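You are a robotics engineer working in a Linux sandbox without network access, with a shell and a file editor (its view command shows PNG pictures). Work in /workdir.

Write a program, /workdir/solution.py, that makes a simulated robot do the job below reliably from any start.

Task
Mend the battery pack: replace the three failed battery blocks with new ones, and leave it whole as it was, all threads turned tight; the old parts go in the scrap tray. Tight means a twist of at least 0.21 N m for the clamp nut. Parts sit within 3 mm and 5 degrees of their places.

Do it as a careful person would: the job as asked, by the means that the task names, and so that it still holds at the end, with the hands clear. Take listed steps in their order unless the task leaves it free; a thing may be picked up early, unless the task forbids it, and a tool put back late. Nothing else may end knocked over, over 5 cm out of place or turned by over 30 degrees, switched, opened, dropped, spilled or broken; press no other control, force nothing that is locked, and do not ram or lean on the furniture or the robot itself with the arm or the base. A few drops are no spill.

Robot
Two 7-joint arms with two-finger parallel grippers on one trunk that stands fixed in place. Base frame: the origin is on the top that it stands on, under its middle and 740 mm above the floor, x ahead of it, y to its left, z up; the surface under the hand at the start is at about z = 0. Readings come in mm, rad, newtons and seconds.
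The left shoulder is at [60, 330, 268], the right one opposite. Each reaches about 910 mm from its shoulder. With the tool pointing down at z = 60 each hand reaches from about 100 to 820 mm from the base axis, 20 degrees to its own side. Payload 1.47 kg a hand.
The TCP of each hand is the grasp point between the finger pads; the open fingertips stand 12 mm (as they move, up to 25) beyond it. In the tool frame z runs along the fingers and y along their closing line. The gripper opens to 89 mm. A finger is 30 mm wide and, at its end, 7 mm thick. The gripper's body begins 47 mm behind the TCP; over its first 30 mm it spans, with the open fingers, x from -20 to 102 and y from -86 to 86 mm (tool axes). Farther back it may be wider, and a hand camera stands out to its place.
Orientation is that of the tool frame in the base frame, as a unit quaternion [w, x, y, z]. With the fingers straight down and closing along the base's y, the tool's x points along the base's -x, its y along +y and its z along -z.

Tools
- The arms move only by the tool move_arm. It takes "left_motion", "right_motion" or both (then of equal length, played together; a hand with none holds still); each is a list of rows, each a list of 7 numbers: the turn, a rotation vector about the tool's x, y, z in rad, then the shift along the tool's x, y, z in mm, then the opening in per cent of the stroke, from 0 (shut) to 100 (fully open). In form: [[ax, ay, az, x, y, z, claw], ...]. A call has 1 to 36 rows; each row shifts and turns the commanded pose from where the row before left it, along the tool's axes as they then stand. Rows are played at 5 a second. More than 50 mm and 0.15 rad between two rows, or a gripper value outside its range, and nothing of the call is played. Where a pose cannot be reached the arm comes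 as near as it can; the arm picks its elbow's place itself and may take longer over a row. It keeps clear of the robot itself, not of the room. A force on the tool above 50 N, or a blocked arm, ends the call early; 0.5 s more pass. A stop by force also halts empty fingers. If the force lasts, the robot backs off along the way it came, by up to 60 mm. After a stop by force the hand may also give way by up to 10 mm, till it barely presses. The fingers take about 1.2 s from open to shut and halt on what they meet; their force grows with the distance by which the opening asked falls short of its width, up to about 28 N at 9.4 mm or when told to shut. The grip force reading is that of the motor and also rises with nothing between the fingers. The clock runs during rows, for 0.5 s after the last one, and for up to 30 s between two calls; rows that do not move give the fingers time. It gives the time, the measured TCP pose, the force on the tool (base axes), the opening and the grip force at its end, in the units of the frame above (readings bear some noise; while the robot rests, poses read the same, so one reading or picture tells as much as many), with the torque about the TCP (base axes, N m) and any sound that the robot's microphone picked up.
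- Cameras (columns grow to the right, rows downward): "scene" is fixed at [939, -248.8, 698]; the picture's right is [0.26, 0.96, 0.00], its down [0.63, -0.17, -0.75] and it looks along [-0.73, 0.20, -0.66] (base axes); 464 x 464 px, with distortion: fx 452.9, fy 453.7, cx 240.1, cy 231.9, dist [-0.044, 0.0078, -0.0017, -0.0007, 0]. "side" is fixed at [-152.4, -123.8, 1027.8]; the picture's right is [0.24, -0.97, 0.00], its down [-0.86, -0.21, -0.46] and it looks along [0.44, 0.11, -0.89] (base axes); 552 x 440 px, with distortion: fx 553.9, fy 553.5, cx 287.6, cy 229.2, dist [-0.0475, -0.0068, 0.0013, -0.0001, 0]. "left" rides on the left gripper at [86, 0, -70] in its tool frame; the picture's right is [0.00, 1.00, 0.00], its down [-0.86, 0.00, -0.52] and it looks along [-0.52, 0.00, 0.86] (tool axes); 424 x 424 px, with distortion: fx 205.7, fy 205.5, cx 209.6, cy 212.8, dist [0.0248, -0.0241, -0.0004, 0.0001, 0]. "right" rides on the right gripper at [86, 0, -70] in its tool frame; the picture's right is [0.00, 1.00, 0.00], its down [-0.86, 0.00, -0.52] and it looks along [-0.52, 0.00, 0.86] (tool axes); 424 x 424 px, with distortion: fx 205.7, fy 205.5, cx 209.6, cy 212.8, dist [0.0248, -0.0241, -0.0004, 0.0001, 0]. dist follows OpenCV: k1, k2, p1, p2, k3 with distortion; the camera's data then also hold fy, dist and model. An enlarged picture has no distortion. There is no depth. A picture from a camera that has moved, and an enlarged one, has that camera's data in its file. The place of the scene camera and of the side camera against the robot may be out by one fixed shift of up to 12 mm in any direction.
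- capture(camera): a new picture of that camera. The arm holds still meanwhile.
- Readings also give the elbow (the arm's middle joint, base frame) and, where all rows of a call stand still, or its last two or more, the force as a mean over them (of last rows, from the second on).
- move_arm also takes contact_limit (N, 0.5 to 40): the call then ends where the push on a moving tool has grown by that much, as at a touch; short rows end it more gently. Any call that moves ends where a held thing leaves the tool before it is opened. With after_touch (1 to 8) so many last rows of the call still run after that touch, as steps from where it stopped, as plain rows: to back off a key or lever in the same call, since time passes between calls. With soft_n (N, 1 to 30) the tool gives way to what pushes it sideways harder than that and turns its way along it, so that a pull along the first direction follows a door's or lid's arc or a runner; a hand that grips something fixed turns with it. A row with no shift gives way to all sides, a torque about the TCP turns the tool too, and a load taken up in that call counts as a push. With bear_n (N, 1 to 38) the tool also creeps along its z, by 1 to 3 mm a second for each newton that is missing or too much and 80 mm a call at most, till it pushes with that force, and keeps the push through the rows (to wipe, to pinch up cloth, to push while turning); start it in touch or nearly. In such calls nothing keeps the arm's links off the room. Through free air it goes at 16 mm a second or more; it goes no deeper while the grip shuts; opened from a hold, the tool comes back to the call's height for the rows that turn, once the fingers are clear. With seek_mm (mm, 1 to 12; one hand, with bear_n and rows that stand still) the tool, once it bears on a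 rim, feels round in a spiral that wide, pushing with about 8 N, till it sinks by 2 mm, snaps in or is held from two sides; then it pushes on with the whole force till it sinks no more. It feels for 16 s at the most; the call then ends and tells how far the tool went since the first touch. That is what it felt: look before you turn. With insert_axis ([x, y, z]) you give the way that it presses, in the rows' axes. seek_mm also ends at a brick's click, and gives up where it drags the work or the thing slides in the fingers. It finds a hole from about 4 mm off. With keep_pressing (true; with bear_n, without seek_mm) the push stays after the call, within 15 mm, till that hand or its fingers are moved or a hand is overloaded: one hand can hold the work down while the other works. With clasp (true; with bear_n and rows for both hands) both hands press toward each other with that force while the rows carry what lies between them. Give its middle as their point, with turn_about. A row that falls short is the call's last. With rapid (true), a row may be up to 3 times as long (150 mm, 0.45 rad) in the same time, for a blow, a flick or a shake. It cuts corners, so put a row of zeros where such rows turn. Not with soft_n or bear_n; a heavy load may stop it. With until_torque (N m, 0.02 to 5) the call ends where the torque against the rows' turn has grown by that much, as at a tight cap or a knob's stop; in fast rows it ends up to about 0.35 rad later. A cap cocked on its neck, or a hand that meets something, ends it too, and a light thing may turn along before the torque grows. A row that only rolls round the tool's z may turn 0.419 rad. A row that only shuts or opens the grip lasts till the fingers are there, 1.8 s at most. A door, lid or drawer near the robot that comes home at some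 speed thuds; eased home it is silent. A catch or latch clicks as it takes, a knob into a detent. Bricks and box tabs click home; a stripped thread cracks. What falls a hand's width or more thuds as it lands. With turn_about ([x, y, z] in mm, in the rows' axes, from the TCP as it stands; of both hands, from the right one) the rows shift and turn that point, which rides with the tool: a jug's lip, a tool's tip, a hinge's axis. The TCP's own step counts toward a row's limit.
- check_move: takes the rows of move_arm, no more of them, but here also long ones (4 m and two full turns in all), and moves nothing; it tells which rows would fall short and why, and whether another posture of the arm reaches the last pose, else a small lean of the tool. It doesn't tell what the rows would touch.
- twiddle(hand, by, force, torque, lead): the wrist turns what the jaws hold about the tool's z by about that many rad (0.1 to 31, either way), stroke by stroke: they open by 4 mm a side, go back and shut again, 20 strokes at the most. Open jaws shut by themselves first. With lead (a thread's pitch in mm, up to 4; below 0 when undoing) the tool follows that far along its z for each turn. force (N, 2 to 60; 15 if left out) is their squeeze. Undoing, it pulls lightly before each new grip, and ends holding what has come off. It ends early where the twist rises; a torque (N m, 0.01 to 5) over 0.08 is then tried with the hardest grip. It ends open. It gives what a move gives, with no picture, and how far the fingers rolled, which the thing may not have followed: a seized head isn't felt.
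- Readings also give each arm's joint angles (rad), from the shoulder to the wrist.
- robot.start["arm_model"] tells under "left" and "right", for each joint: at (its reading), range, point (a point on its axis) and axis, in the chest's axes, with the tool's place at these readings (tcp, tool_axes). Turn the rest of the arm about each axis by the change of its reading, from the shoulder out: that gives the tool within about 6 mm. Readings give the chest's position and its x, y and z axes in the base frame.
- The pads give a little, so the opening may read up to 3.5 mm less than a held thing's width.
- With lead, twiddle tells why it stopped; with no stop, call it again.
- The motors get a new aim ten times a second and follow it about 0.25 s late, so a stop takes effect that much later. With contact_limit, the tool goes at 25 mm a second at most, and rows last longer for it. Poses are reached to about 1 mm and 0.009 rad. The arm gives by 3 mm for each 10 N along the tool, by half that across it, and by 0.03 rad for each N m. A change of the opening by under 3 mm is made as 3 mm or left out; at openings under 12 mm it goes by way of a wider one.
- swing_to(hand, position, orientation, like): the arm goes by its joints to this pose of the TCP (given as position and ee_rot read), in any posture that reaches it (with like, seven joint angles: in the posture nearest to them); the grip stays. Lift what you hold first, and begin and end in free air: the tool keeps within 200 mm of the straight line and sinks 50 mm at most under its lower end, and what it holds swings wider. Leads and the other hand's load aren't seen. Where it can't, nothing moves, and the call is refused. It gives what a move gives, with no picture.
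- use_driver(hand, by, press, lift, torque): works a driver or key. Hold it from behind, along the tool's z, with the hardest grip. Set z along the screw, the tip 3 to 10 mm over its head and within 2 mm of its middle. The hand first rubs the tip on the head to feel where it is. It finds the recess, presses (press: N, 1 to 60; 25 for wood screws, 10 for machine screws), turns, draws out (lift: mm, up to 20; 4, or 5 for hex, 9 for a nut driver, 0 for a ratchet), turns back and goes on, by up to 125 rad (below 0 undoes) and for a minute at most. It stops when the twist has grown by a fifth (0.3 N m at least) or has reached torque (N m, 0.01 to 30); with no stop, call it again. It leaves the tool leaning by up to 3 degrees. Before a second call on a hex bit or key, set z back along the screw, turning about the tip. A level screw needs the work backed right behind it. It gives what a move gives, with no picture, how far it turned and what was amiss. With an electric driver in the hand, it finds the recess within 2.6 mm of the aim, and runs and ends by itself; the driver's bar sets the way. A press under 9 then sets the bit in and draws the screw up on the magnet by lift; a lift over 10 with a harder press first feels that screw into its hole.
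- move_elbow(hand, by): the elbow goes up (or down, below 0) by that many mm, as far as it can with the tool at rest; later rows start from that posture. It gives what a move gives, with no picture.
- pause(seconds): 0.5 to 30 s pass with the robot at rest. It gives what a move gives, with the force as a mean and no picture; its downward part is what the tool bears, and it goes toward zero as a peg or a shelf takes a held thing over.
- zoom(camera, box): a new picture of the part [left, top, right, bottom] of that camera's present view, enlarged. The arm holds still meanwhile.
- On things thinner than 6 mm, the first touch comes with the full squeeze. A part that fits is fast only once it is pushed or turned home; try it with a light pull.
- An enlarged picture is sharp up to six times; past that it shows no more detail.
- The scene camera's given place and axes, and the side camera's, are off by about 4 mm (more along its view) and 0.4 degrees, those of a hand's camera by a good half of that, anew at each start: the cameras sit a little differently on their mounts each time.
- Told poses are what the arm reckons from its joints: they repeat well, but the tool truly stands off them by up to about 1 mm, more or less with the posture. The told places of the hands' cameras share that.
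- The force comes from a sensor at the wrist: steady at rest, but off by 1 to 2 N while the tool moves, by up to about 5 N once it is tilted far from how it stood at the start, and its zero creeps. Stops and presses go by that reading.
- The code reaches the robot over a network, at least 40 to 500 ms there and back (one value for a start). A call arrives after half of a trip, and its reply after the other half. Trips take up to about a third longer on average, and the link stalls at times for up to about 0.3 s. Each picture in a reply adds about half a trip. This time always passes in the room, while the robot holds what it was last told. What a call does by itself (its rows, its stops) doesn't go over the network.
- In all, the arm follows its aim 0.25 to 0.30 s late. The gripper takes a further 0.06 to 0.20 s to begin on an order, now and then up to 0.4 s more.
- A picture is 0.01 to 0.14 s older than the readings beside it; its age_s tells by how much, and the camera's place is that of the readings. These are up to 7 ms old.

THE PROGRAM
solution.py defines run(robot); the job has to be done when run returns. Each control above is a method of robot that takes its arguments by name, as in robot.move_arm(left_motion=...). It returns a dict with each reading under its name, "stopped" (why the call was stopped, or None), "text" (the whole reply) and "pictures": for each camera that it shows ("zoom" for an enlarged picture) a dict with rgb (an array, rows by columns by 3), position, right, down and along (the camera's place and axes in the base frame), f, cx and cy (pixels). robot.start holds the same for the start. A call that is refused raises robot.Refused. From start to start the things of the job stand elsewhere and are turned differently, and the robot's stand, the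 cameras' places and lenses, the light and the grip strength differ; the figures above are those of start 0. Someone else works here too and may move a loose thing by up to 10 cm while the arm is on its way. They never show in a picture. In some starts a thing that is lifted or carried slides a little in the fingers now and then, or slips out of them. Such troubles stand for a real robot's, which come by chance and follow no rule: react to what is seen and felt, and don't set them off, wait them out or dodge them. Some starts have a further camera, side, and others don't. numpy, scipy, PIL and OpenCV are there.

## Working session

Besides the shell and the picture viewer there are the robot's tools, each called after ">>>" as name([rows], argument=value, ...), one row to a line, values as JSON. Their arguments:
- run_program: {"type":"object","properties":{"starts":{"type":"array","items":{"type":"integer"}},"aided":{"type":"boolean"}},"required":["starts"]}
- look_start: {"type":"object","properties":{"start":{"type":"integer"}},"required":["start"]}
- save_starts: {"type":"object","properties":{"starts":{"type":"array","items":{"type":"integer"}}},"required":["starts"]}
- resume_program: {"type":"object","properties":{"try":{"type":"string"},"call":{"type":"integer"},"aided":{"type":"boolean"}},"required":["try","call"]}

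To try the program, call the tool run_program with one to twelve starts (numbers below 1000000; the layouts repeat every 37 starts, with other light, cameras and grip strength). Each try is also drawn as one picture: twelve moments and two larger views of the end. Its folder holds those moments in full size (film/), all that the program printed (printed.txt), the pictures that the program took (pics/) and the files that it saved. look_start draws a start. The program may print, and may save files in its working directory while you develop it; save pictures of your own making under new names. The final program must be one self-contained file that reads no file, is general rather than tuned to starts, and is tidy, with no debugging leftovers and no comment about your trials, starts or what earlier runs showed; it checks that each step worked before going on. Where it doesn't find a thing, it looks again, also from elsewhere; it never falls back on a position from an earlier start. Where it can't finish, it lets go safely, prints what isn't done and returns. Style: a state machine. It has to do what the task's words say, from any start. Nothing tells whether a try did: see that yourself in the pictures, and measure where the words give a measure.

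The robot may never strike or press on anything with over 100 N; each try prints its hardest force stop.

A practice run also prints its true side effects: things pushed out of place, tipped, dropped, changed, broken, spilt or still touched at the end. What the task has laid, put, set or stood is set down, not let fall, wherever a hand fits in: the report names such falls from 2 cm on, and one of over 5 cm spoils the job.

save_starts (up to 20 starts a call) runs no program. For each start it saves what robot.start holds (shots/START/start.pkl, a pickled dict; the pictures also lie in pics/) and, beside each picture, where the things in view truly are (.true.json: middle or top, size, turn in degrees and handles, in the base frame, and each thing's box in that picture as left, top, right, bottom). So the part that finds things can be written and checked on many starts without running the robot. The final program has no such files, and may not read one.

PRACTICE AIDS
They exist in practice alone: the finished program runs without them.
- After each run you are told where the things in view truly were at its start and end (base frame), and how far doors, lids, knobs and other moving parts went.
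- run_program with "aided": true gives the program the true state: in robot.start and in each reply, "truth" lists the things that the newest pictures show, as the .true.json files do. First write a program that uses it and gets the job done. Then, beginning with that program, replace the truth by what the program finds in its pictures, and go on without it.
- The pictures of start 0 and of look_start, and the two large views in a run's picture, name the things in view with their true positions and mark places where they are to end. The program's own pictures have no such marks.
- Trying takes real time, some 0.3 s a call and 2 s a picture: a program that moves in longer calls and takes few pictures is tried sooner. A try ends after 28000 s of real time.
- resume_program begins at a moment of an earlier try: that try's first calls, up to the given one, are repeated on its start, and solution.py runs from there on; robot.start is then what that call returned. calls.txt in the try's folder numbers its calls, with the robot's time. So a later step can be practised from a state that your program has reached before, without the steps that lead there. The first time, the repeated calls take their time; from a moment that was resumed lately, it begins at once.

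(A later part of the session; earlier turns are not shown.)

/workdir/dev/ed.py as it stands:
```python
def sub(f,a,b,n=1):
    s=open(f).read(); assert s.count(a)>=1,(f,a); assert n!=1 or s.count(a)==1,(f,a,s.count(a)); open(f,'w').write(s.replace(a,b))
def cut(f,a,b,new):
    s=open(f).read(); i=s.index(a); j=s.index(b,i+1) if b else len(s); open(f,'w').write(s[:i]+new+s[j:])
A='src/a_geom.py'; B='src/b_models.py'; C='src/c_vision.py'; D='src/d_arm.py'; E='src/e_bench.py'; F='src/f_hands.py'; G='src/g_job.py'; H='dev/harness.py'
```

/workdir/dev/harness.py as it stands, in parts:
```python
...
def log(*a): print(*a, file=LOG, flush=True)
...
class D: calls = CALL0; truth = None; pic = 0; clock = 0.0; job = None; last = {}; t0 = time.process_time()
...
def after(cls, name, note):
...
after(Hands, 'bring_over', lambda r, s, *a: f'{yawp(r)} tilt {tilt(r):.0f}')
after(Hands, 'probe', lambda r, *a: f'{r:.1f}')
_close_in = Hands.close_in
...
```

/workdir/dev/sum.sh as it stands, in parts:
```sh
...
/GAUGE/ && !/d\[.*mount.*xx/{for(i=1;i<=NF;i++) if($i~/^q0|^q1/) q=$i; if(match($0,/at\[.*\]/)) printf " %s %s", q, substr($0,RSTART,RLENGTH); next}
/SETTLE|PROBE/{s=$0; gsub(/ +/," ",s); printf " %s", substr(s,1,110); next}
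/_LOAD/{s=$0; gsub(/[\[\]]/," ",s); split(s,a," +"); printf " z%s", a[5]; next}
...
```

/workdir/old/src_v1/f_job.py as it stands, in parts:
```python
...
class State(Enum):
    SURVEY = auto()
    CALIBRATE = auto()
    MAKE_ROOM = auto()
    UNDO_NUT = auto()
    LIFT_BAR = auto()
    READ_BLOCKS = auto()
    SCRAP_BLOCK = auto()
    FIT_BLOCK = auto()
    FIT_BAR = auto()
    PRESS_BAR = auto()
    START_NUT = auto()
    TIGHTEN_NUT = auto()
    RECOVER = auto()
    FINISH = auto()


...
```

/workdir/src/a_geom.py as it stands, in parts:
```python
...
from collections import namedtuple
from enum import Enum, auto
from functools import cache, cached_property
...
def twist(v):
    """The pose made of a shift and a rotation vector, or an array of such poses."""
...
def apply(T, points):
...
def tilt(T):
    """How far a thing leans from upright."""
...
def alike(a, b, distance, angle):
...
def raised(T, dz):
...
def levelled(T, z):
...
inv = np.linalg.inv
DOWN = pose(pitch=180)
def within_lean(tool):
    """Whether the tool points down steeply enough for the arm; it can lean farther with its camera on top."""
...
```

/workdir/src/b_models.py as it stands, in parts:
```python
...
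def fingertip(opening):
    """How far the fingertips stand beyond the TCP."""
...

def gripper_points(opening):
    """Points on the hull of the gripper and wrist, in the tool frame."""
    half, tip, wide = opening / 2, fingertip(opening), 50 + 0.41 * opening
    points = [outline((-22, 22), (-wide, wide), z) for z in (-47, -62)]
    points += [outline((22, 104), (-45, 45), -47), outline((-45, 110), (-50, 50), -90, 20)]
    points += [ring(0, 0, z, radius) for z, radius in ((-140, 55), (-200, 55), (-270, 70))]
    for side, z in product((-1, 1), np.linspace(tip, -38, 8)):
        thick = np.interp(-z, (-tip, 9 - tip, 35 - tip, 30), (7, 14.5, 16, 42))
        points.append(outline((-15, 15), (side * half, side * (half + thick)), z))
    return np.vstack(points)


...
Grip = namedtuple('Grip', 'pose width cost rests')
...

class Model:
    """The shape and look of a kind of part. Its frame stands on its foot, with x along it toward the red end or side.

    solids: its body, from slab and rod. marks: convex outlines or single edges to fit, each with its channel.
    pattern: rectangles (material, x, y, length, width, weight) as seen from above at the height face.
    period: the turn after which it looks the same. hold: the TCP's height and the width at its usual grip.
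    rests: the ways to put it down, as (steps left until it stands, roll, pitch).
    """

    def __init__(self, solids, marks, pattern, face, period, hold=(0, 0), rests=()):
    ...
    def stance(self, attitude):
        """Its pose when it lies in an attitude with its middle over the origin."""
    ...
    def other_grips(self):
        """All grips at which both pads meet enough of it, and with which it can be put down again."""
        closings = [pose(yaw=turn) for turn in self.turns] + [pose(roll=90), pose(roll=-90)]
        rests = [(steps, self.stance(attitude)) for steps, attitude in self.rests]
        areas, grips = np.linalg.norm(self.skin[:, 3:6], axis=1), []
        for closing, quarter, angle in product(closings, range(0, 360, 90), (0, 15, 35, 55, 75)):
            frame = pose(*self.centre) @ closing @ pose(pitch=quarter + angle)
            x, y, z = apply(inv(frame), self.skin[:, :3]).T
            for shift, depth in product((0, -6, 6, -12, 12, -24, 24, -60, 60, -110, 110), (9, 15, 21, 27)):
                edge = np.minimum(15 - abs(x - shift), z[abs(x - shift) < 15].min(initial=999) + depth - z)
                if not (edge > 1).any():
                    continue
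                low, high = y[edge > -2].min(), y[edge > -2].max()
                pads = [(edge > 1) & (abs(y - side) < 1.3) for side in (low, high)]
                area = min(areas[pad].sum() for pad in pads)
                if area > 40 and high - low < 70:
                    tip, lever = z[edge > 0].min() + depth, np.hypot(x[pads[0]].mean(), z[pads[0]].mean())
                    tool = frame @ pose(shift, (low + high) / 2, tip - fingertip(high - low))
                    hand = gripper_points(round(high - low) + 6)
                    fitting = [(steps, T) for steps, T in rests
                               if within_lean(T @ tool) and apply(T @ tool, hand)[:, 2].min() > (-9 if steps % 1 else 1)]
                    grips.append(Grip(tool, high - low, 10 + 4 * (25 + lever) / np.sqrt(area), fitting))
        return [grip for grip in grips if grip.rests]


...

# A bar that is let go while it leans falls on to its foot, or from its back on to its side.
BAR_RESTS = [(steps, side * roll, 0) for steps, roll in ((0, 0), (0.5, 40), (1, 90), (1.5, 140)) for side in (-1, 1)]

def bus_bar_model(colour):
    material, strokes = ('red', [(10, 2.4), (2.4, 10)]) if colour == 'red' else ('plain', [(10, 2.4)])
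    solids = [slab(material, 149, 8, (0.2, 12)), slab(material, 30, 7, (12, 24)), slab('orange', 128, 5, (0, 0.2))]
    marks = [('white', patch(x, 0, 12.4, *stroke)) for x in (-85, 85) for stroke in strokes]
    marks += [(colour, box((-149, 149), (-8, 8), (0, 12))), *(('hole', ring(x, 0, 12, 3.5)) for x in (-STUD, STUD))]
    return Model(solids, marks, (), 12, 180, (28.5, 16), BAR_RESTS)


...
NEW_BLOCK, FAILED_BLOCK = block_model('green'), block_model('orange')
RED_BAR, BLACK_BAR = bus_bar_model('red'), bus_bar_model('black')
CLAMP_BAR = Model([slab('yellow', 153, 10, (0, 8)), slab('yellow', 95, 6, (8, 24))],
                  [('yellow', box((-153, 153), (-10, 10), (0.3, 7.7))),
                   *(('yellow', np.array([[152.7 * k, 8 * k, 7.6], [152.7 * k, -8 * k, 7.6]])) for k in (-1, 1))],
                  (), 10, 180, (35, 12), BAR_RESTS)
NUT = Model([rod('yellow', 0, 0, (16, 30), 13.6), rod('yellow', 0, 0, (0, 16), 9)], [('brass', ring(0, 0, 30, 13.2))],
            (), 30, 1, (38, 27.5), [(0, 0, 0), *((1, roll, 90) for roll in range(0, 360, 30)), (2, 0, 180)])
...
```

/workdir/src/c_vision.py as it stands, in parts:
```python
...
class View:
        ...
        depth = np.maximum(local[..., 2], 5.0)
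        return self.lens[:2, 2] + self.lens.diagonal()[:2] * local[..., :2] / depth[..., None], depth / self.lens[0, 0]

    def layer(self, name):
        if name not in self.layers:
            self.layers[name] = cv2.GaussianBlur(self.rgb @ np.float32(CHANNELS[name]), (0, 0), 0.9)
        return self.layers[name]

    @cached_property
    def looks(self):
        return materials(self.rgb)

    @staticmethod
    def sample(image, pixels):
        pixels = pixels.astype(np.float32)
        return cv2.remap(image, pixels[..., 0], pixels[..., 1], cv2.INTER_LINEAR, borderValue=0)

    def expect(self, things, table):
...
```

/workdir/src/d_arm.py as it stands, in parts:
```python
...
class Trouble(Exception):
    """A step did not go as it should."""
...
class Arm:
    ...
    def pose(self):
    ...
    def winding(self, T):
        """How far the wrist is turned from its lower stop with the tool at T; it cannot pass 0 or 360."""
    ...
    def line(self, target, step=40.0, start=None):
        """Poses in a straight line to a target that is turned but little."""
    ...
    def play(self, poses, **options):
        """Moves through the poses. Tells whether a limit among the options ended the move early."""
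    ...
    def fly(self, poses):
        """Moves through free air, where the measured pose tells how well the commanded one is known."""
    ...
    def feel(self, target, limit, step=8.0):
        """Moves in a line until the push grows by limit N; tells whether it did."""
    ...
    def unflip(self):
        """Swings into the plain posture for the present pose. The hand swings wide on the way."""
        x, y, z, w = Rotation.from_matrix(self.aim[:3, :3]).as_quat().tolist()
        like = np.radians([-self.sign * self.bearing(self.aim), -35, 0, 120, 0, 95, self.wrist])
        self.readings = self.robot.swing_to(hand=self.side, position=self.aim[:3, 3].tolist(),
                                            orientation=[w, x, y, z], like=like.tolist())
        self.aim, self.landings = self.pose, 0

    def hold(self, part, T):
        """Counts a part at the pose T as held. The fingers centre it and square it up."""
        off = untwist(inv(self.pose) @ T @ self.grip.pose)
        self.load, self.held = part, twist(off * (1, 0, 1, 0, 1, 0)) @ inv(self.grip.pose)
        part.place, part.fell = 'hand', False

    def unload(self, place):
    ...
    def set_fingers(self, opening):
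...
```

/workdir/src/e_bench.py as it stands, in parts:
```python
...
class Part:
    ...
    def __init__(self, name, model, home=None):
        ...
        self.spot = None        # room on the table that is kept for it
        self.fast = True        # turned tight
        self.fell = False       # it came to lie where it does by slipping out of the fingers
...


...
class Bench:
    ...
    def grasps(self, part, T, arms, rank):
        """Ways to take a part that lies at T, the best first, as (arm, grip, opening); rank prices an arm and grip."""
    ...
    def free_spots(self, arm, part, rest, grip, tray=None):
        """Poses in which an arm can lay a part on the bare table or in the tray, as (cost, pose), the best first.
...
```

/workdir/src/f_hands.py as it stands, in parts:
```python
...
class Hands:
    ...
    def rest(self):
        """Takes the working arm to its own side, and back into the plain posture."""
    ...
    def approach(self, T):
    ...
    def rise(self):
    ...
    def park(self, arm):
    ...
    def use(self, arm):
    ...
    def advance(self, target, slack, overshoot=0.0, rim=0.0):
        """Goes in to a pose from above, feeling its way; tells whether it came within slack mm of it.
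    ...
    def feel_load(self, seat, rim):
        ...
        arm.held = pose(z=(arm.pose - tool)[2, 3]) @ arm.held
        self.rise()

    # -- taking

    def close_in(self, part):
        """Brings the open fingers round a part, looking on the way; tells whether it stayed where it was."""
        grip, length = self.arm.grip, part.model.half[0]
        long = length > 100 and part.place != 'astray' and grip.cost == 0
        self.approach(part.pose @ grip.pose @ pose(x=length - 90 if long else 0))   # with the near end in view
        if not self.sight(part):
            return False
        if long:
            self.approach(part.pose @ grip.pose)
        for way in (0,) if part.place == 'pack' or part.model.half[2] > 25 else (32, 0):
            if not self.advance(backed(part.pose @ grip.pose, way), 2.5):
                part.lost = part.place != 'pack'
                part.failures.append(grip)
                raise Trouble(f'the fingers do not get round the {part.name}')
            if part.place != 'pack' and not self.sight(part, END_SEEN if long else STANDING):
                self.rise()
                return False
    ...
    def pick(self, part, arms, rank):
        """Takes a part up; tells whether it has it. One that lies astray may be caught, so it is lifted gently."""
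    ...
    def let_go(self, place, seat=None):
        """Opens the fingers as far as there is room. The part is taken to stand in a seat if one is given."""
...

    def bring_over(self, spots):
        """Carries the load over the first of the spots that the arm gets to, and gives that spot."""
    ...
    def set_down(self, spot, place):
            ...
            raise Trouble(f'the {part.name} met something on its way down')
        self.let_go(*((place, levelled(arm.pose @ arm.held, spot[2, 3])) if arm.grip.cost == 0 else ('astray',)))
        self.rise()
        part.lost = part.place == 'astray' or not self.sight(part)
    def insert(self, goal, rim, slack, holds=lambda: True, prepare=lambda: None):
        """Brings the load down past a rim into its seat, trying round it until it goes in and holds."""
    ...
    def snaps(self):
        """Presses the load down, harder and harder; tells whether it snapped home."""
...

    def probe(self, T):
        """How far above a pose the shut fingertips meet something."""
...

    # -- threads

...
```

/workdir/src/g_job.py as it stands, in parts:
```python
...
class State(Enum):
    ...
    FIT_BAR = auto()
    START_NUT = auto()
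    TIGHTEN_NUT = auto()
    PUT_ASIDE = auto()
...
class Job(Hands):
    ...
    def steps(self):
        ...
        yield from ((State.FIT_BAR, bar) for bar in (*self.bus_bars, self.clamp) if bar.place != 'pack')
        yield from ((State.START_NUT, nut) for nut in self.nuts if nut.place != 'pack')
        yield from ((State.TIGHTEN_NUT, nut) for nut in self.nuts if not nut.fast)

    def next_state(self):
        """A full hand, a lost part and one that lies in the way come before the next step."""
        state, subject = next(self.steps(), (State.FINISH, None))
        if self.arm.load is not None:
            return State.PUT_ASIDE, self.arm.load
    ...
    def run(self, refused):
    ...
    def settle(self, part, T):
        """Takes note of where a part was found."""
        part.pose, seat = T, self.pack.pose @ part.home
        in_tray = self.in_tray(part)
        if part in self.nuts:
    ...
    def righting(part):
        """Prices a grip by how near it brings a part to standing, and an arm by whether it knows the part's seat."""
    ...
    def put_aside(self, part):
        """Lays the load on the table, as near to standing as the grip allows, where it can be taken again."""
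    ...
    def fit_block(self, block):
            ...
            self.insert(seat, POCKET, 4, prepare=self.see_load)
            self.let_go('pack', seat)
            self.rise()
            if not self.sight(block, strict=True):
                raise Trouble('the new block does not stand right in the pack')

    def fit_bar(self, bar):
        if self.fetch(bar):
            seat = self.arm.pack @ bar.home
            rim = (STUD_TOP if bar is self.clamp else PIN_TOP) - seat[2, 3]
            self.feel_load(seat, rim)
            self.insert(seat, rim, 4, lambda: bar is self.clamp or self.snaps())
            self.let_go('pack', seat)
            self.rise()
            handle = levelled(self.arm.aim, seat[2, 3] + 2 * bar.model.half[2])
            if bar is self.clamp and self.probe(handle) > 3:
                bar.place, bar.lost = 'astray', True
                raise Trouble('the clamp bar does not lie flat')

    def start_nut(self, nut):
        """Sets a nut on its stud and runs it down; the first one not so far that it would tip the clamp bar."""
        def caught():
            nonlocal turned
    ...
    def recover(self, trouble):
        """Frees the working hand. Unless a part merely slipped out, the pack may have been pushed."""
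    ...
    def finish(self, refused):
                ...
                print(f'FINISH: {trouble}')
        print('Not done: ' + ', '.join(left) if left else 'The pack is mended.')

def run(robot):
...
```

```bash
cd /workdir && grep -n "pop" runs/026_start47/log.txt | cut -c1-250; cat > tmp/ed3.py <<'EOF'
import sys; sys.path.insert(0,'dev')
from ed import *
# --- models
sub(B,'''    @cached_property
    def usual_grips(self):''','''    def nearest_rest(self, T):
        return max(self.rests, key=lambda rest: rest[1][2, :3] @ T[2, :3])

    def settled(self, T):
        """A pose made exact, if it is near to one in which the part lies on the table by itself."""
        steps, attitude = self.nearest_rest(T)
        up, (x, y, z) = T[:3, :3] @ attitude[2, :3], apply(T, self.centre)
        height = apply(self.stance(attitude), self.centre)[2]
        turn = twist([0, 0, 0, *np.degrees(np.cross(up, (0, 0, 1)))])
        if steps % 1 or up[2] < 0.96 or abs(z - height) > 3 or abs(T[2, 0] - attitude[2, 0]) * self.half[0] > 8:
            return T
        return pose(x, y, height) @ turn @ pose(-x, -y, -z) @ T

    @cached_property
    def usual_grips(self):''')
sub(B,"(9, 15, 21, 27)):","(9, 12, 16, 21, 27)):")
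cut(B,"                    hand = gripper_points(round(high - low) + 6)","        return [grip for grip in grips","""                    fitting = [rest for rest in rests if can_lay(*rest, tool, high - low)]
                    grips.append(Grip(tool, high - low, 10 + 4 * (25 + lever) / np.sqrt(area), fitting))
""")
sub(B,'''class Model:
''','''def can_lay(steps, T, grip, width):
    """Whether a grip lets the hand put a part down at T. To draw a bar over, it has to lean to that side."""
    tool = T @ grip
    lowest = apply(tool, gripper_points(round(width) + (3 if steps % 1 else 6)))[:, 2].min()
    if steps % 1:
        return within_lean(tool) and lowest > -1 and width > 11 and abs(grip[0, 0]) > 0.99 and tool[1, 2] * T[2, 1] < 0
    return within_lean(tool) and lowest > 1


class Model:
''')
cut(B,"# A bar that is let go while","def bus_bar_model",'''def bar_rests(lying):
    """Half steps stand on an edge: from there a bar is drawn over on to its foot, or from its back on to its side."""
    return [(steps, side * roll, 0) for steps, roll in ((0, 0), (0.5, 52), (1, lying), (1.5, 142)) for side in (-1, 1)]


''')
sub(B,"(28.5, 16), BAR_RESTS)","(28.5, 16), bar_rests(90))")
sub(B,"(35, 12), BAR_RESTS)","(35, 12), bar_rests(104))")
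# --- arm
cut(D,"        self.readings = self.robot.swing_to(","    def hold(","""        with suppress(self.robot.Refused):
            self.readings = self.robot.swing_to(hand=self.side, position=self.aim[:3, 3].tolist(),
                                                orientation=[w, x, y, z], like=like.tolist())
            self.aim, self.landings = self.pose, 0

""")
sub(A,"from enum import","from contextlib import suppress\nfrom enum import")
# --- hands
sub(F,'''    def bring_over(self, spots):''','''    def topple(self):
        """Lets go of a bar that stands on an edge, and draws it over with the upper finger."""
        arm, way = self.arm, -self.arm.aim[:3, 2] * (1, 1, 0)
        arm.unload('astray')
        arm.opening, slid = arm.width + 3.5, pose(*16 * way / np.linalg.norm(way)) @ arm.aim
        arm.play(arm.line(slid, 2) + arm.line(raised(slid, 30), 6, slid))

    def bring_over(self, spots):''')
sub(F,"""        self.let_go(*((place, levelled(arm.pose @ arm.held, spot[2, 3])) if arm.grip.cost == 0 else ('astray',)))
""","""        if arm.grip.cost == 0:
            self.let_go(place, levelled(arm.pose @ arm.held, spot[2, 3]))
        elif part.model.nearest_rest(spot)[0] % 1:
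            self.topple()
        else:
            self.let_go('astray')
""")
cut(F,"    def probe(","    # -- threads",'''    def touch(self, bar):
        """Sets the shut fingertips on a bar in the pack; gives how much too high its top is."""
        arm, top = self.arm, raised(bar.pose, 2 * bar.model.half[2] + fingertip(0)) @ DOWN
        tool = min((top, top @ pose(yaw=180)), key=lambda T: abs(arm.winding(T) - 180))
        arm.set_fingers(0)
        self.approach(tool)
        self.advance(tool, 2, overshoot=4)
        return (arm.pose - tool)[2, 3]

''')
# --- job
sub(G,"    START_NUT = auto()\n","    PRESS_BAR = auto()\n    START_NUT = auto()\n")
sub(G,"""        yield from ((State.START_NUT,""","""        yield from ((State.PRESS_BAR, bar) for bar in self.bus_bars if bar.place == 'pack' and not bar.fast)
        yield from ((State.START_NUT,""")
sub(G,'''        state, subject = next(self.steps(), (State.FINISH, None))
''','''        self.heed_pops()
        state, subject = next(self.steps(), (State.FINISH, None))
''')
sub(G,'''    def next_state(self):''','''    def heed_pops(self):
        """Once a bus bar is heard to come off its pins, neither counts as fast."""
        for arm in self.arms:
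            for bar in self.bus_bars if arm.popped else ():
                bar.fast = False
            arm.popped = False

    def next_state(self):''')
cut(G,"            self.let_go('pack', seat)\n            self.rise()\n            handle","    def start_nut(",'''            self.let_go('pack', seat)
            self.rise()
            bar.fast = bar is not self.clamp or self.touch(bar) < 3
            self.rise()
            if not bar.fast:
                bar.place, bar.lost = 'astray', True
                raise Trouble('the clamp bar does not lie flat')

    def press_bar(self, bar):
        """Presses a bus bar home again; if it stays high, it is looked for as one that lies astray."""
        self.use(bar.arm)
        self.touch(bar)
        self.snaps()
        self.rise()
        bar.fast = self.touch(bar) < 1.5
        self.rise()
        if not bar.fast:
            bar.place, bar.lost = 'astray', True
            raise Trouble(f'the {bar.name} is not home')

''')
sub(G,"        part.pose, seat = T, self.pack.pose @ part.home\n","        part.pose, seat = part.model.settled(T), self.pack.pose @ part.home\n")
cut(G,"        self.rise()\n        if not isinstance(trouble, Slip)","        print('Not done",'''        self.rise()
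        if not isinstance(trouble, Slip) and arm.pack is not None and alike(arm.pose, arm.pack, 300, 360):
            self.arms[0].pack = self.arms[1].pack = None
        if isinstance(trouble, Blocked) and arm.load is None:
            self.rest()

    def abandon(self):
        """Lowers the load until it meets something, and lets go."""
        self.arm.feel(raised(self.arm.aim, -self.arm.aim[2, 3]), 4)
        self.let_go('astray')

    def finish(self, refused):
        left = [f"{state.name.lower().replace('_', ' ')} ({part.name})" for state, part in self.steps()]
        for step in (lambda: self.arm.load and self.put_aside(self.arm.load), lambda: self.arm.load and self.abandon(),
                     lambda: self.recover(None), lambda: [self.park(arm) for arm in self.arms]):
            try:
                step()
            except (Trouble, refused) as trouble:
                print(f'FINISH: {trouble}')
''')
sub(E,"# turned tight","# turned tight, or snapped home")
sub(H,"after(Hands, 'probe',","after(Hands, 'touch',")
sub('dev/sum.sh','SETTLE|PROBE','SETTLE|TOUCH')
EOF
python tmp/ed3.py && python build.py && cat > tmp/t.py <<'EOF'
import sys; sys.path.insert(0,'/workdir/dev')
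from st import *
import time
for m in (CLAMP_BAR,RED_BAR,NUT,NEW_BLOCK):
    t=time.time(); G=m.other_grips; print(len(G),round(time.time()-t,1))
    for g in sorted(G,key=lambda g:g.cost):
        if g.rests[0][0]%1 and g.pose[0,0]>0 and g.pose[1,2]+g.pose[2,2]>0: print('  ',round(g.cost),round(g.width),g.pose[:3,3].round(1).tolist(),g.pose[:3,2].round(2).tolist(),[r[0] for r in g.rests])
job=state('026_start47',230); c=job.clamp
print(tilt(c.pose),apply(c.pose,c.model.centre)); c.pose=c.model.settled(c.pose); print(tilt(c.pose),apply(c.pose,c.model.centre))
for arm,grip,op in islice(job.bench.grasps(c,c.pose,job.arms,job.righting(c)),8): print(arm.side,round(grip.cost),grip.width,op,grip.pose[:3,3],grip.pose[:3,2],grip.rests[0][0])
EOF
python tmp/t.py
```

```text
196:194 359.7 r pick/feel n7 [18] p[386.1, -153.4, 149.0] y-92.2 j-80 F[-9.6  7.6 -3.7] T0.14 w8.8 heard: pop
1915 lines
776 10.0
   17 20 [0.0, 0.0, -13.0] [0.0, 0.0, 1.0] [1.5, 1.5]
   17 20 [-6.0, 0.0, -13.0] [0.0, 0.0, 1.0] [1.5, 1.5]
   17 20 [6.0, 0.0, -13.0] [0.0, 0.0, 1.0] [1.5, 1.5]
   18 24 [0.0, -23.0, 12.0] [0.0, 1.0, 0.0] [0.5, 1]
   18 20 [0.0, 0.0, -16.0] [0.0, 0.0, 1.0] [1.5, 1.5]
   18 20 [-6.0, 0.0, -16.0] [0.0, 0.0, 1.0] [1.5, 1.5]
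   18 20 [6.0, 0.0, -16.0] [0.0, 0.0, 1.0] [1.5, 1.5]
   18 20 [-12.0, 0.0, -13.0] [0.0, 0.0, 1.0] [1.5, 1.5]
   18 20 [12.0, 0.0, -13.0] [0.0, 0.0, 1.0] [1.5, 1.5]
   19 24 [-6.0, -23.0, 12.0] [0.0, 1.0, 0.0] [0.5, 1]
   19 24 [6.0, -23.0, 12.0] [0.0, 1.0, 0.0] [0.5, 1]
   19 24 [0.0, -26.0, 12.0] [0.0, 1.0, 0.0] [0.5, 1]
   19 20 [-12.0, 0.0, -16.0] [0.0, 0.0, 1.0] [1.5, 1.5]
   19 20 [12.0, 0.0, -16.0] [0.0, 0.0, 1.0] [1.5, 1.5]
   20 24 [-6.0, -26.0, 12.0] [0.0, 1.0, 0.0] [0.5, 1]
   20 24 [6.0, -26.0, 12.0] [0.0, 1.0, 0.0] [0.5, 1]
   20 24 [12.0, -23.0, 12.0] [0.0, 1.0, 0.0] [0.5, 1]
   20 24 [-12.0, -23.0, 12.0] [0.0, 1.0, 0.0] [0.5, 1]
   20 20 [-24.0, 0.0, -13.0] [0.0, 0.0, 1.0] [1.5, 1.5]
   20 20 [24.0, 0.0, -13.0] [0.0, 0.0, 1.0] [1.5, 1.5]
   22 20 [-24.0, 0.0, -16.0] [0.0, 0.0, 1.0] [1.5, 1.5]
   22 20 [24.0, 0.0, -16.0] [0.0, 0.0, 1.0] [1.5, 1.5]
   22 24 [-12.0, -26.0, 12.0] [0.0, 1.0, 0.0] [0.5, 1]
   22 24 [12.0, -26.0, 12.0] [0.0, 1.0, 0.0] [0.5, 1]
   23 24 [24.0, -23.0, 12.0] [0.0, 1.0, 0.0] [0.5, 1]
   23 24 [-24.0, -23.0, 12.0] [0.0, 1.0, 0.0] [0.5, 1]
   25 24 [24.0, -26.0, 12.0] [0.0, 1.0, 0.0] [0.5, 1]
   25 24 [-24.0, -26.0, 12.0] [0.0, 1.0, 0.0] [0.5, 1]
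   28 20 [-60.0, 0.0, -13.0] [0.0, 0.0, 1.0] [1.5, 1.5]
   28 20 [60.0, 0.0, -13.0] [0.0, 0.0, 1.0] [1.5, 1.5]
   30 20 [-60.0, 0.0, -16.0] [0.0, 0.0, 1.0] [1.5, 1.5]
   30 20 [60.0, 0.0, -16.0] [0.0, 0.0, 1.0] [1.5, 1.5]
   32 24 [-60.0, -23.0, 12.0] [0.0, 1.0, 0.0] [0.5, 1]
   32 24 [60.0, -23.0, 12.0] [0.0, 1.0, 0.0] [0.5, 1]
   36 24 [60.0, -26.0, 12.0] [0.0, 1.0, 0.0] [0.5, 1]
   36 24 [-60.0, -26.0, 12.0] [0.0, 1.0, 0.0] [0.5, 1]
   40 20 [-110.0, 0.0, -13.0] [0.0, 0.0, 1.0] [1.5, 1.5]
   40 20 [110.0, 0.0, -13.0] [0.0, 0.0, 1.0] [1.5, 1.5]
   43 20 [-110.0, 0.0, -16.0] [0.0, 0.0, 1.0] [1.5, 1.5]
   43 20 [110.0, 0.0, -16.0] [0.0, 0.0, 1.0] [1.5, 1.5]
1064 10.9
   16 16 [0.0, 0.0, -9.0] [0.0, 0.0, 1.0] [1.5, 1.5]
   16 16 [6.0, 0.0, -9.0] [0.0, 0.0, 1.0] [1.5, 1.5]
   16 16 [-6.0, 0.0, -9.0] [0.0, 0.0, 1.0] [1.5, 1.5]
   17 16 [0.0, 0.0, -13.0] [0.0, 0.0, 1.0] [1.5, 1.5]
   17 16 [-12.0, 0.0, -9.0] [0.0, 0.0, 1.0] [1.5, 1.5]
   17 16 [12.0, 0.0, -9.0] [0.0, 0.0, 1.0] [1.5, 1.5]
   18 16 [-6.0, 0.0, -13.0] [0.0, 0.0, 1.0] [1.5, 1.5]
   18 16 [6.0, 0.0, -13.0] [0.0, 0.0, 1.0] [1.5, 1.5]
   18 16 [0.0, 0.0, -16.0] [0.0, 0.0, 1.0] [1.5, 1.5]
   18 24 [0.0, -24.0, 12.0] [0.0, 1.0, 0.0] [0.5, 1]
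   19 16 [6.0, 0.0, -16.0] [0.0, 0.0, 1.0] [1.5, 1.5]
   19 16 [-6.0, 0.0, -16.0] [0.0, 0.0, 1.0] [1.5, 1.5]
   19 16 [-12.0, 0.0, -13.0] [0.0, 0.0, 1.0] [1.5, 1.5]
   19 16 [12.0, 0.0, -13.0] [0.0, 0.0, 1.0] [1.5, 1.5]
   19 24 [-6.0, -24.0, 12.0] [0.0, 1.0, 0.0] [0.5, 1]
   19 24 [6.0, -24.0, 12.0] [0.0, 1.0, 0.0] [0.5, 1]
   20 16 [-24.0, 0.0, -9.0] [0.0, 0.0, 1.0] [1.5, 1.5]
   20 16 [24.0, 0.0, -9.0] [0.0, 0.0, 1.0] [1.5, 1.5]
   20 16 [12.0, 0.0, -16.0] [0.0, 0.0, 1.0] [1.5, 1.5]
   20 16 [-12.0, 0.0, -16.0] [0.0, 0.0, 1.0] [1.5, 1.5]
   20 24 [-12.0, -24.0, 12.0] [0.0, 1.0, 0.0] [0.5, 1]
   20 24 [12.0, -24.0, 12.0] [0.0, 1.0, 0.0] [0.5, 1]
   21 16 [-24.0, 0.0, -13.0] [0.0, 0.0, 1.0] [1.5, 1.5]
   21 16 [24.0, 0.0, -13.0] [0.0, 0.0, 1.0] [1.5, 1.5]
   22 16 [-24.0, 0.0, -16.0] [0.0, 0.0, 1.0] [1.5, 1.5]
   22 16 [24.0, 0.0, -16.0] [0.0, 0.0, 1.0] [1.5, 1.5]
   24 24 [-24.0, -24.0, 12.0] [0.0, 1.0, 0.0] [0.5, 1]
   24 24 [24.0, -24.0, 12.0] [0.0, 1.0, 0.0] [0.5, 1]
   26 16 [60.0, 0.0, -9.0] [0.0, 0.0, 1.0] [1.5, 1.5]
   26 16 [-60.0, 0.0, -9.0] [0.0, 0.0, 1.0] [1.5, 1.5]
   29 16 [-60.0, 0.0, -13.0] [0.0, 0.0, 1.0] [1.5, 1.5]
   29 16 [60.0, 0.0, -13.0] [0.0, 0.0, 1.0] [1.5, 1.5]
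   31 16 [60.0, 0.0, -16.0] [0.0, 0.0, 1.0] [1.5, 1.5]
   31 16 [-60.0, 0.0, -16.0] [0.0, 0.0, 1.0] [1.5, 1.5]
   33 12 [-60.0, -24.0, 6.0] [0.0, 1.0, 0.0] [0.5, 1]
   33 12 [60.0, -24.0, 6.0] [0.0, 1.0, 0.0] [0.5, 1]
   36 16 [110.0, 0.0, -9.0] [0.0, 0.0, 1.0] [1.5, 1.5]
   36 16 [-110.0, 0.0, -9.0] [0.0, 0.0, 1.0] [1.5, 1.5]
   40 16 [-110.0, 0.0, -13.0] [0.0, 0.0, 1.0] [1.5, 1.5]
   40 16 [110.0, 0.0, -13.0] [0.0, 0.0, 1.0] [1.5, 1.5]
   43 16 [110.0, 0.0, -16.0] [0.0, 0.0, 1.0] [1.5, 1.5]
   43 16 [-110.0, 0.0, -16.0] [0.0, 0.0, 1.0] [1.5, 1.5]
   46 12 [-110.0, -24.0, 6.0] [0.0, 1.0, 0.0] [0.5, 1]
   46 12 [110.0, -24.0, 6.0] [0.0, 1.0, 0.0] [0.5, 1]
3716 27.7
2144 5.6
110.99821373974515 [ 226.33 -542.04    9.09]
104.01740813619625 [ 226.33 -542.04    8.49]
right 20 24.0 30.0 [ -0.   -25.96  12.  ] [ 0.  1. -0.] 0.5
right 21 24.0 30.0 [  6.   -25.96  12.  ] [ 0.  1. -0.] 0.5
right 21 24.0 30.0 [ -6.   -25.96  12.  ] [ 0.  1. -0.] 0.5
right 19 24.0 30.0 [  0.   -25.96  12.  ] [0. 1. 0.] 0.5
right 22 24.0 30.0 [ 12.   -25.96  12.  ] [ 0.  1. -0.] 0.5
right 20 24.0 30.0 [  6.   -25.96  12.  ] [0. 1. 0.] 0.5
right 22 24.0 30.0 [-12.   -25.96  12.  ] [ 0.  1. -0.] 0.5
right 20 24.0 30.0 [ -6.   -25.96  12.  ] [0. 1. 0.] 0.5
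```

```bash
cd /workdir && python - <<'EOF'
import sys; sys.path.insert(0,'dev')
from ed import *
sub(B,"def gripper_points(opening):","@cache\ndef gripper_points(opening):")
EOF
cat > dev/x10.py <<'EOF'
def experiment(job):
    b = job.bench
    on = ((b.floor[..., :2] > b.top[0] + 15) & (b.floor[..., :2] < b.top[1] - 15)).all(-1)
    b.bare = b.CELL * distance_transform_edt(on) / 2
    def machine():
        try: job.run(D.robot.Refused)
        except KeyboardInterrupt: pass
    for bar, drops in ((job.clamp, (45, 30, 70)), (job.bus_bars[0], (45, 48, 90))):
        for drop in drops:
            job.setbacks = 0
            try:
                while not job.pick(bar, job.arms, lambda arm, g: 1000 * g.cost): machine()
            except Trouble as e:
                log('XTROUBLE', e); job.recover(e); machine(); continue
            arm = job.arm
            spot = job.bring_over(s for k in (1, -1) for _, s in job.bench.free_spots(arm, bar, bar.model.stance(pose(roll=56 * k)), inv(arm.held)))
            arm.fly(arm.line(raised(spot @ inv(arm.held), drop), 20)); arm.unload('astray'); arm.set_fingers(70); arm.play([arm.aim] * 3); job.rise()
            bar.lost = bar.fell = True
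            log('DROPPED', bar.name, drop)
            machine()
EOF
python build.py --dev --resume runs/025_start12/state_179.pkl --extra dev/x10.py --stop lift_bar
```

```text
2074 lines
```

>>> resume_program(try="025_start12", call=179, aided=true)

```text
start 12: the program ran to its end; ended at 1288 s after 674 calls; force stops 0; side effects: none; picture: runs/034_start12/film.png
truly, at the start (base frame, mm): battery block middle [195.0, 310.0, 33.0], turned -27.0 degrees; battery block middle [315.0, 103.0, 39.0], turned -90.0 degrees; battery block middle [86.0, 124.0, 33.0], turned -156.0 degrees; battery block middle [315.0, 19.0, 39.0], turned -90.0 degrees; battery block middle [315.0, -23.0, 39.0], turned -90.0 degrees; battery block middle [380.0, 272.0, 33.0], turned -78.0 degrees; clamp bar middle [315.0, 40.0, 80.0], turned -90.0 degrees; red bus bar middle [353.0, 40.0, 84.0], turned -90.0 degrees; black bus bar middle [277.0, 40.0, 84.0], turned -90.0 degrees; clamp nut middle [315.0, 180.0, 91.0], turned -90.0 degrees; clamp nut middle [315.0, -100.0, 91.0], turned -90.0 degrees; failed battery block middle [315.0, 145.0, 39.0], turned -90.0 degrees; failed battery block middle [315.0, 61.0, 39.0], turned -90.0 degrees; failed battery block middle [315.0, -65.0, 39.0], turned -90.0 degrees; scrap tray top [295.0, -290.0, 4.0], turned -90.0 degrees; scrap tray middle [295.0, -290.0, 20.0], turned -90.0 degrees
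truly, at the end (base frame, mm): battery block middle [195.0, 310.0, 33.0], turned -27.0 degrees; battery block middle [315.0, 103.0, 39.0], turned -90.0 degrees; battery block middle [86.0, 124.0, 33.0], turned -156.0 degrees; battery block middle [315.0, 19.0, 39.0], turned -90.0 degrees; battery block middle [315.0, -23.0, 39.0], turned -90.0 degrees; battery block middle [380.0, 272.0, 33.0], turned -78.0 degrees; clamp bar middle [573.0, -315.0, 12.0], turned 90.0 degrees; red bus bar middle [371.0, 443.0, 12.0], turned 180.0 degrees; black bus bar middle [277.0, 40.0, 84.0], turned -90.0 degrees; clamp nut middle [119.0, -86.0, 15.0], turned 53.0 degrees; clamp nut middle [499.0, -190.0, 15.0], turned 96.0 degrees; failed battery block middle [315.0, 145.0, 39.0], turned -90.0 degrees; failed battery block middle [315.0, 61.0, 39.0], turned -90.0 degrees; failed battery block middle [315.0, -65.0, 39.0], turned -90.0 degrees; scrap tray top [295.0, -290.0, 4.0], turned -90.0 degrees; leaflet middle [587.0, 102.0, 133.0], turned -87.0 degrees
SEARCH: the right arm did not get there
RECOVER: the right arm did not get there
RECOVER: the right arm did not get there
RECOVER: the right arm did not get there
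RECOVER: the right arm did not get there
RECOVER: the right arm did not get there
RECOVER: the right arm did not get there
RECOVER: the right arm did not get there
RECOVER: the right arm did not get there
RECOVER: the right arm did not get there
RECOVER: the right arm did not get there
RECOVER: the right arm did not get there
RECOVER: the right arm did not get there
RECOVER: the right arm did not get there
RECOVER: the right arm did not get there
RECOVER: the right arm did not get there
SEARCH: the right arm did not get there
RECOVER: the right arm did not get there
RECOVER: the right arm did not get there
SEARCH: the right arm did not get there
SEARCH: the right arm did not get there
SEARCH: the right arm did not get there
RECOVER: the right arm did not get there
RECOVER: the right arm did not get there
SEARCH: the right arm did not get there
RECOVER: the right arm did not get there
FINISH: the right arm did not get there
Not done: lift bar (black bus bar), scrap block (failed block), scrap block (failed block), scrap block (failed block), fit block (new block), fit block (new block), fit block (new block), fit bar (red bus bar), fit bar (clamp bar), start nut (clamp nut), start nut (clamp nut), tighten nut (clamp nut), tighten nut (clamp nut)
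clock 1288 calls 853
```

```bash
cd /workdir; dev/sum.sh 034_start12 | cut -c1-260; grep -n "DROPPED\|XTROUBLE" runs/034_start12/log.txt
```

```text
#### 034_start12

search clamp bar [189 t371]  SETTLE clamp bar table [173.71 -0.69 0. 90.13] tilt 4 err[ 0.56 -0.69 0.66] dyaw0.1 tilt0
lift_bar black bus [216 t407]
search clamp bar [235 t446] chk chk chk chk
   !!! TROUBLE search the right arm did not get there
recover   [250 t473]
   !!! TROUBLE recover the right arm did not get there
recover   [252 t475]
   !!! TROUBLE recover the right arm did not get there
recover   [254 t477]
   !!! TROUBLE recover the right arm did not get there
recover   [256 t479]
   !!! TROUBLE recover the right arm did not get there
recover   [258 t481]
   !!! TROUBLE recover the right arm did not get there
recover   [260 t483]
   !!! TROUBLE recover the right arm did not get there
recover   [262 t485]
   !!! TROUBLE recover the right arm did not get there
recover   [264 t486]
   !!! TROUBLE recover the right arm did not get there
recover   [266 t488]
   !!! TROUBLE recover the right arm did not get there
recover   [268 t490]
   !!! TROUBLE recover the right arm did not get there
recover   [270 t492]
   !!! TROUBLE recover the right arm did not get there
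recover   [272 t494]
   !!! TROUBLE recover the right arm did not get there
recover   [274 t496]
   !!! TROUBLE recover the right arm did not get there
recover   [276 t498]
   !!! TROUBLE recover the right arm did not get there
recover   [278 t500]
   !!! TROUBLE recover the right arm did not get there
recover   [280 t502]
search clamp bar [283 t503] chk chk chk chk
   !!! TROUBLE search the right arm did not get there
recover   [298 t520]
   !!! TROUBLE recover the right arm did not get there
recover   [300 t522]
   !!! TROUBLE recover the right arm did not get there
recover   [302 t524]
search clamp bar [305 t526] chk chk chk chk
   !!! TROUBLE search the right arm did not get there
recover   [318 t540]
search clamp bar [321 t542] chk chk chk chk
   !!! TROUBLE search the right arm did not get there
recover   [334 t557]
search clamp bar [337 t559] chk chk chk chk
   !!! TROUBLE search the right arm did not get there
recover   [350 t574]
   !!! TROUBLE recover the right arm did not get there
recover   [352 t576]
   !!! TROUBLE recover the right arm did not get there
recover   [354 t578]
search clamp bar [357 t580] chk chk chk chk
   !!! TROUBLE search the right arm did not get there
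recover   [370 t593]
   !!! TROUBLE recover the right arm did not get there chk
search clamp bar [383 t609]  SETTLE clamp bar astray [ 572.45 -310.37 11.39 89.69] tilt 98 err[-0.19 0.69 0.68] dyaw-1.1 tilt104
clear_away clamp bar [412 t649] { GRIP right clamp bar astray cost20 width24.0 open44.0 steps0.5 tool[ 554.53 -310.28 33.68 89.7 ] lean14 wind273}
put_aside clamp bar [421 t664]
search clamp bar [426 t678]  SETTLE clamp bar table [ 450.25 -436.22 0. -179.81] tilt 0 err[-0.74 -0.21 0.62] dyaw0.2 tilt0
lift_bar black bus [451 t708]
search clamp bar [467 t734]  SETTLE clamp bar table [ 499.77 -509.63 0. 179.47] tilt 0 err[-0.23 0.38 0.73] dyaw-0.5 tilt0
lift_bar black bus [492 t765]
search clamp bar [508 t790]  SETTLE clamp bar astray [ 502.22 -470.86 16.23 177.14] tilt 122 err[-0.26 -0.66 0.93] dyaw0.1 tilt104
search new block [534 t821]  SETTLE new block table [193.71 311.2 0. 63.56] tilt 1 err[-0.78 0.88 -0.2 ] dyaw0.6 tilt0
clear_away clamp bar [563 t857] chk { GRIP right clamp bar astray cost65 width8.0 open28.0 steps1 tool[ 616.87 -457.94 39.02 177.07] lean46 wind170}
put_aside clamp bar [577 t882]
search clamp bar [582 t892]  SETTLE clamp bar astray [ 449.62 -462.34 11.39 -179.57] tilt 98 err[-0.47 0.31 0.49] dyaw-0.9 tilt104
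clear_away clamp bar [606 t921] { GRIP right clamp bar astray cost19 width24.0 open44.0 steps0.5 tool[ 449.48 -444.42 33.68 -179.57] lean14 wind163}
put_aside clamp bar [615 t939]
search clamp bar [620 t953]  SETTLE clamp bar table [ 573. -315.74 0. 90.22] tilt 1 err[-0.04 -0.87 0.63] dyaw0.2 tilt0
lift_bar black bus [644 t981]
search red bus [662 t1013]  SETTLE red bus bar table [ 422.55 384.16 0. -165.6 ] tilt 1 err[-0.46 0.28 -0.16] dyaw0.4 tilt0
lift_bar black bus [686 t1044]
search red bus [702 t1070]  SETTLE red bus bar table [ 430.44 370.86 0. -164.1 ] tilt 1 err[-0.63 0.06 -0.45] dyaw-0.1 tilt0
lift_bar black bus [727 t1102]
search red bus [744 t1128]  SETTLE red bus bar astray [431.23 375.78 8. 13.28] tilt 89 err[-0.67 -0.57 1.52] dyaw-0.7 tilt90
clear_away red bus [770 t1160] { GRIP left red bus bar astray cost18 width24.0 open44.0 steps0.5 tool[ 428.33 387.42 31.96 -166.02] lean0 wind185}
put_aside red bus [779 t1178]
search red bus [784 t1193]  SETTLE red bus bar astray [374.83 433.6 8. 2.92] tilt 89 err[-0.12 0.6 1.34] dyaw2.9 tilt90
clear_away red bus [810 t1224] { GRIP left red bus bar astray cost18 width24.0 open44.0 steps0.5 tool[ 374.88 421.6 31.96 -179.76] lean0 wind164}
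put_aside red bus [820 t1242]
search red bus [826 t1255]  SETTLE red bus bar table [370.96 443.46 0. -0.03] tilt 1 err[-0.04 0.17 -0.17] dyaw-0.0 tilt0
lift_bar black bus [853 t1288]
55:DROPPED clamp bar 45
327:DROPPED clamp bar 30
362:DROPPED clamp bar 70
493:DROPPED red bus bar 45
528:DROPPED red bus bar 48
565:DROPPED red bus bar 90
```

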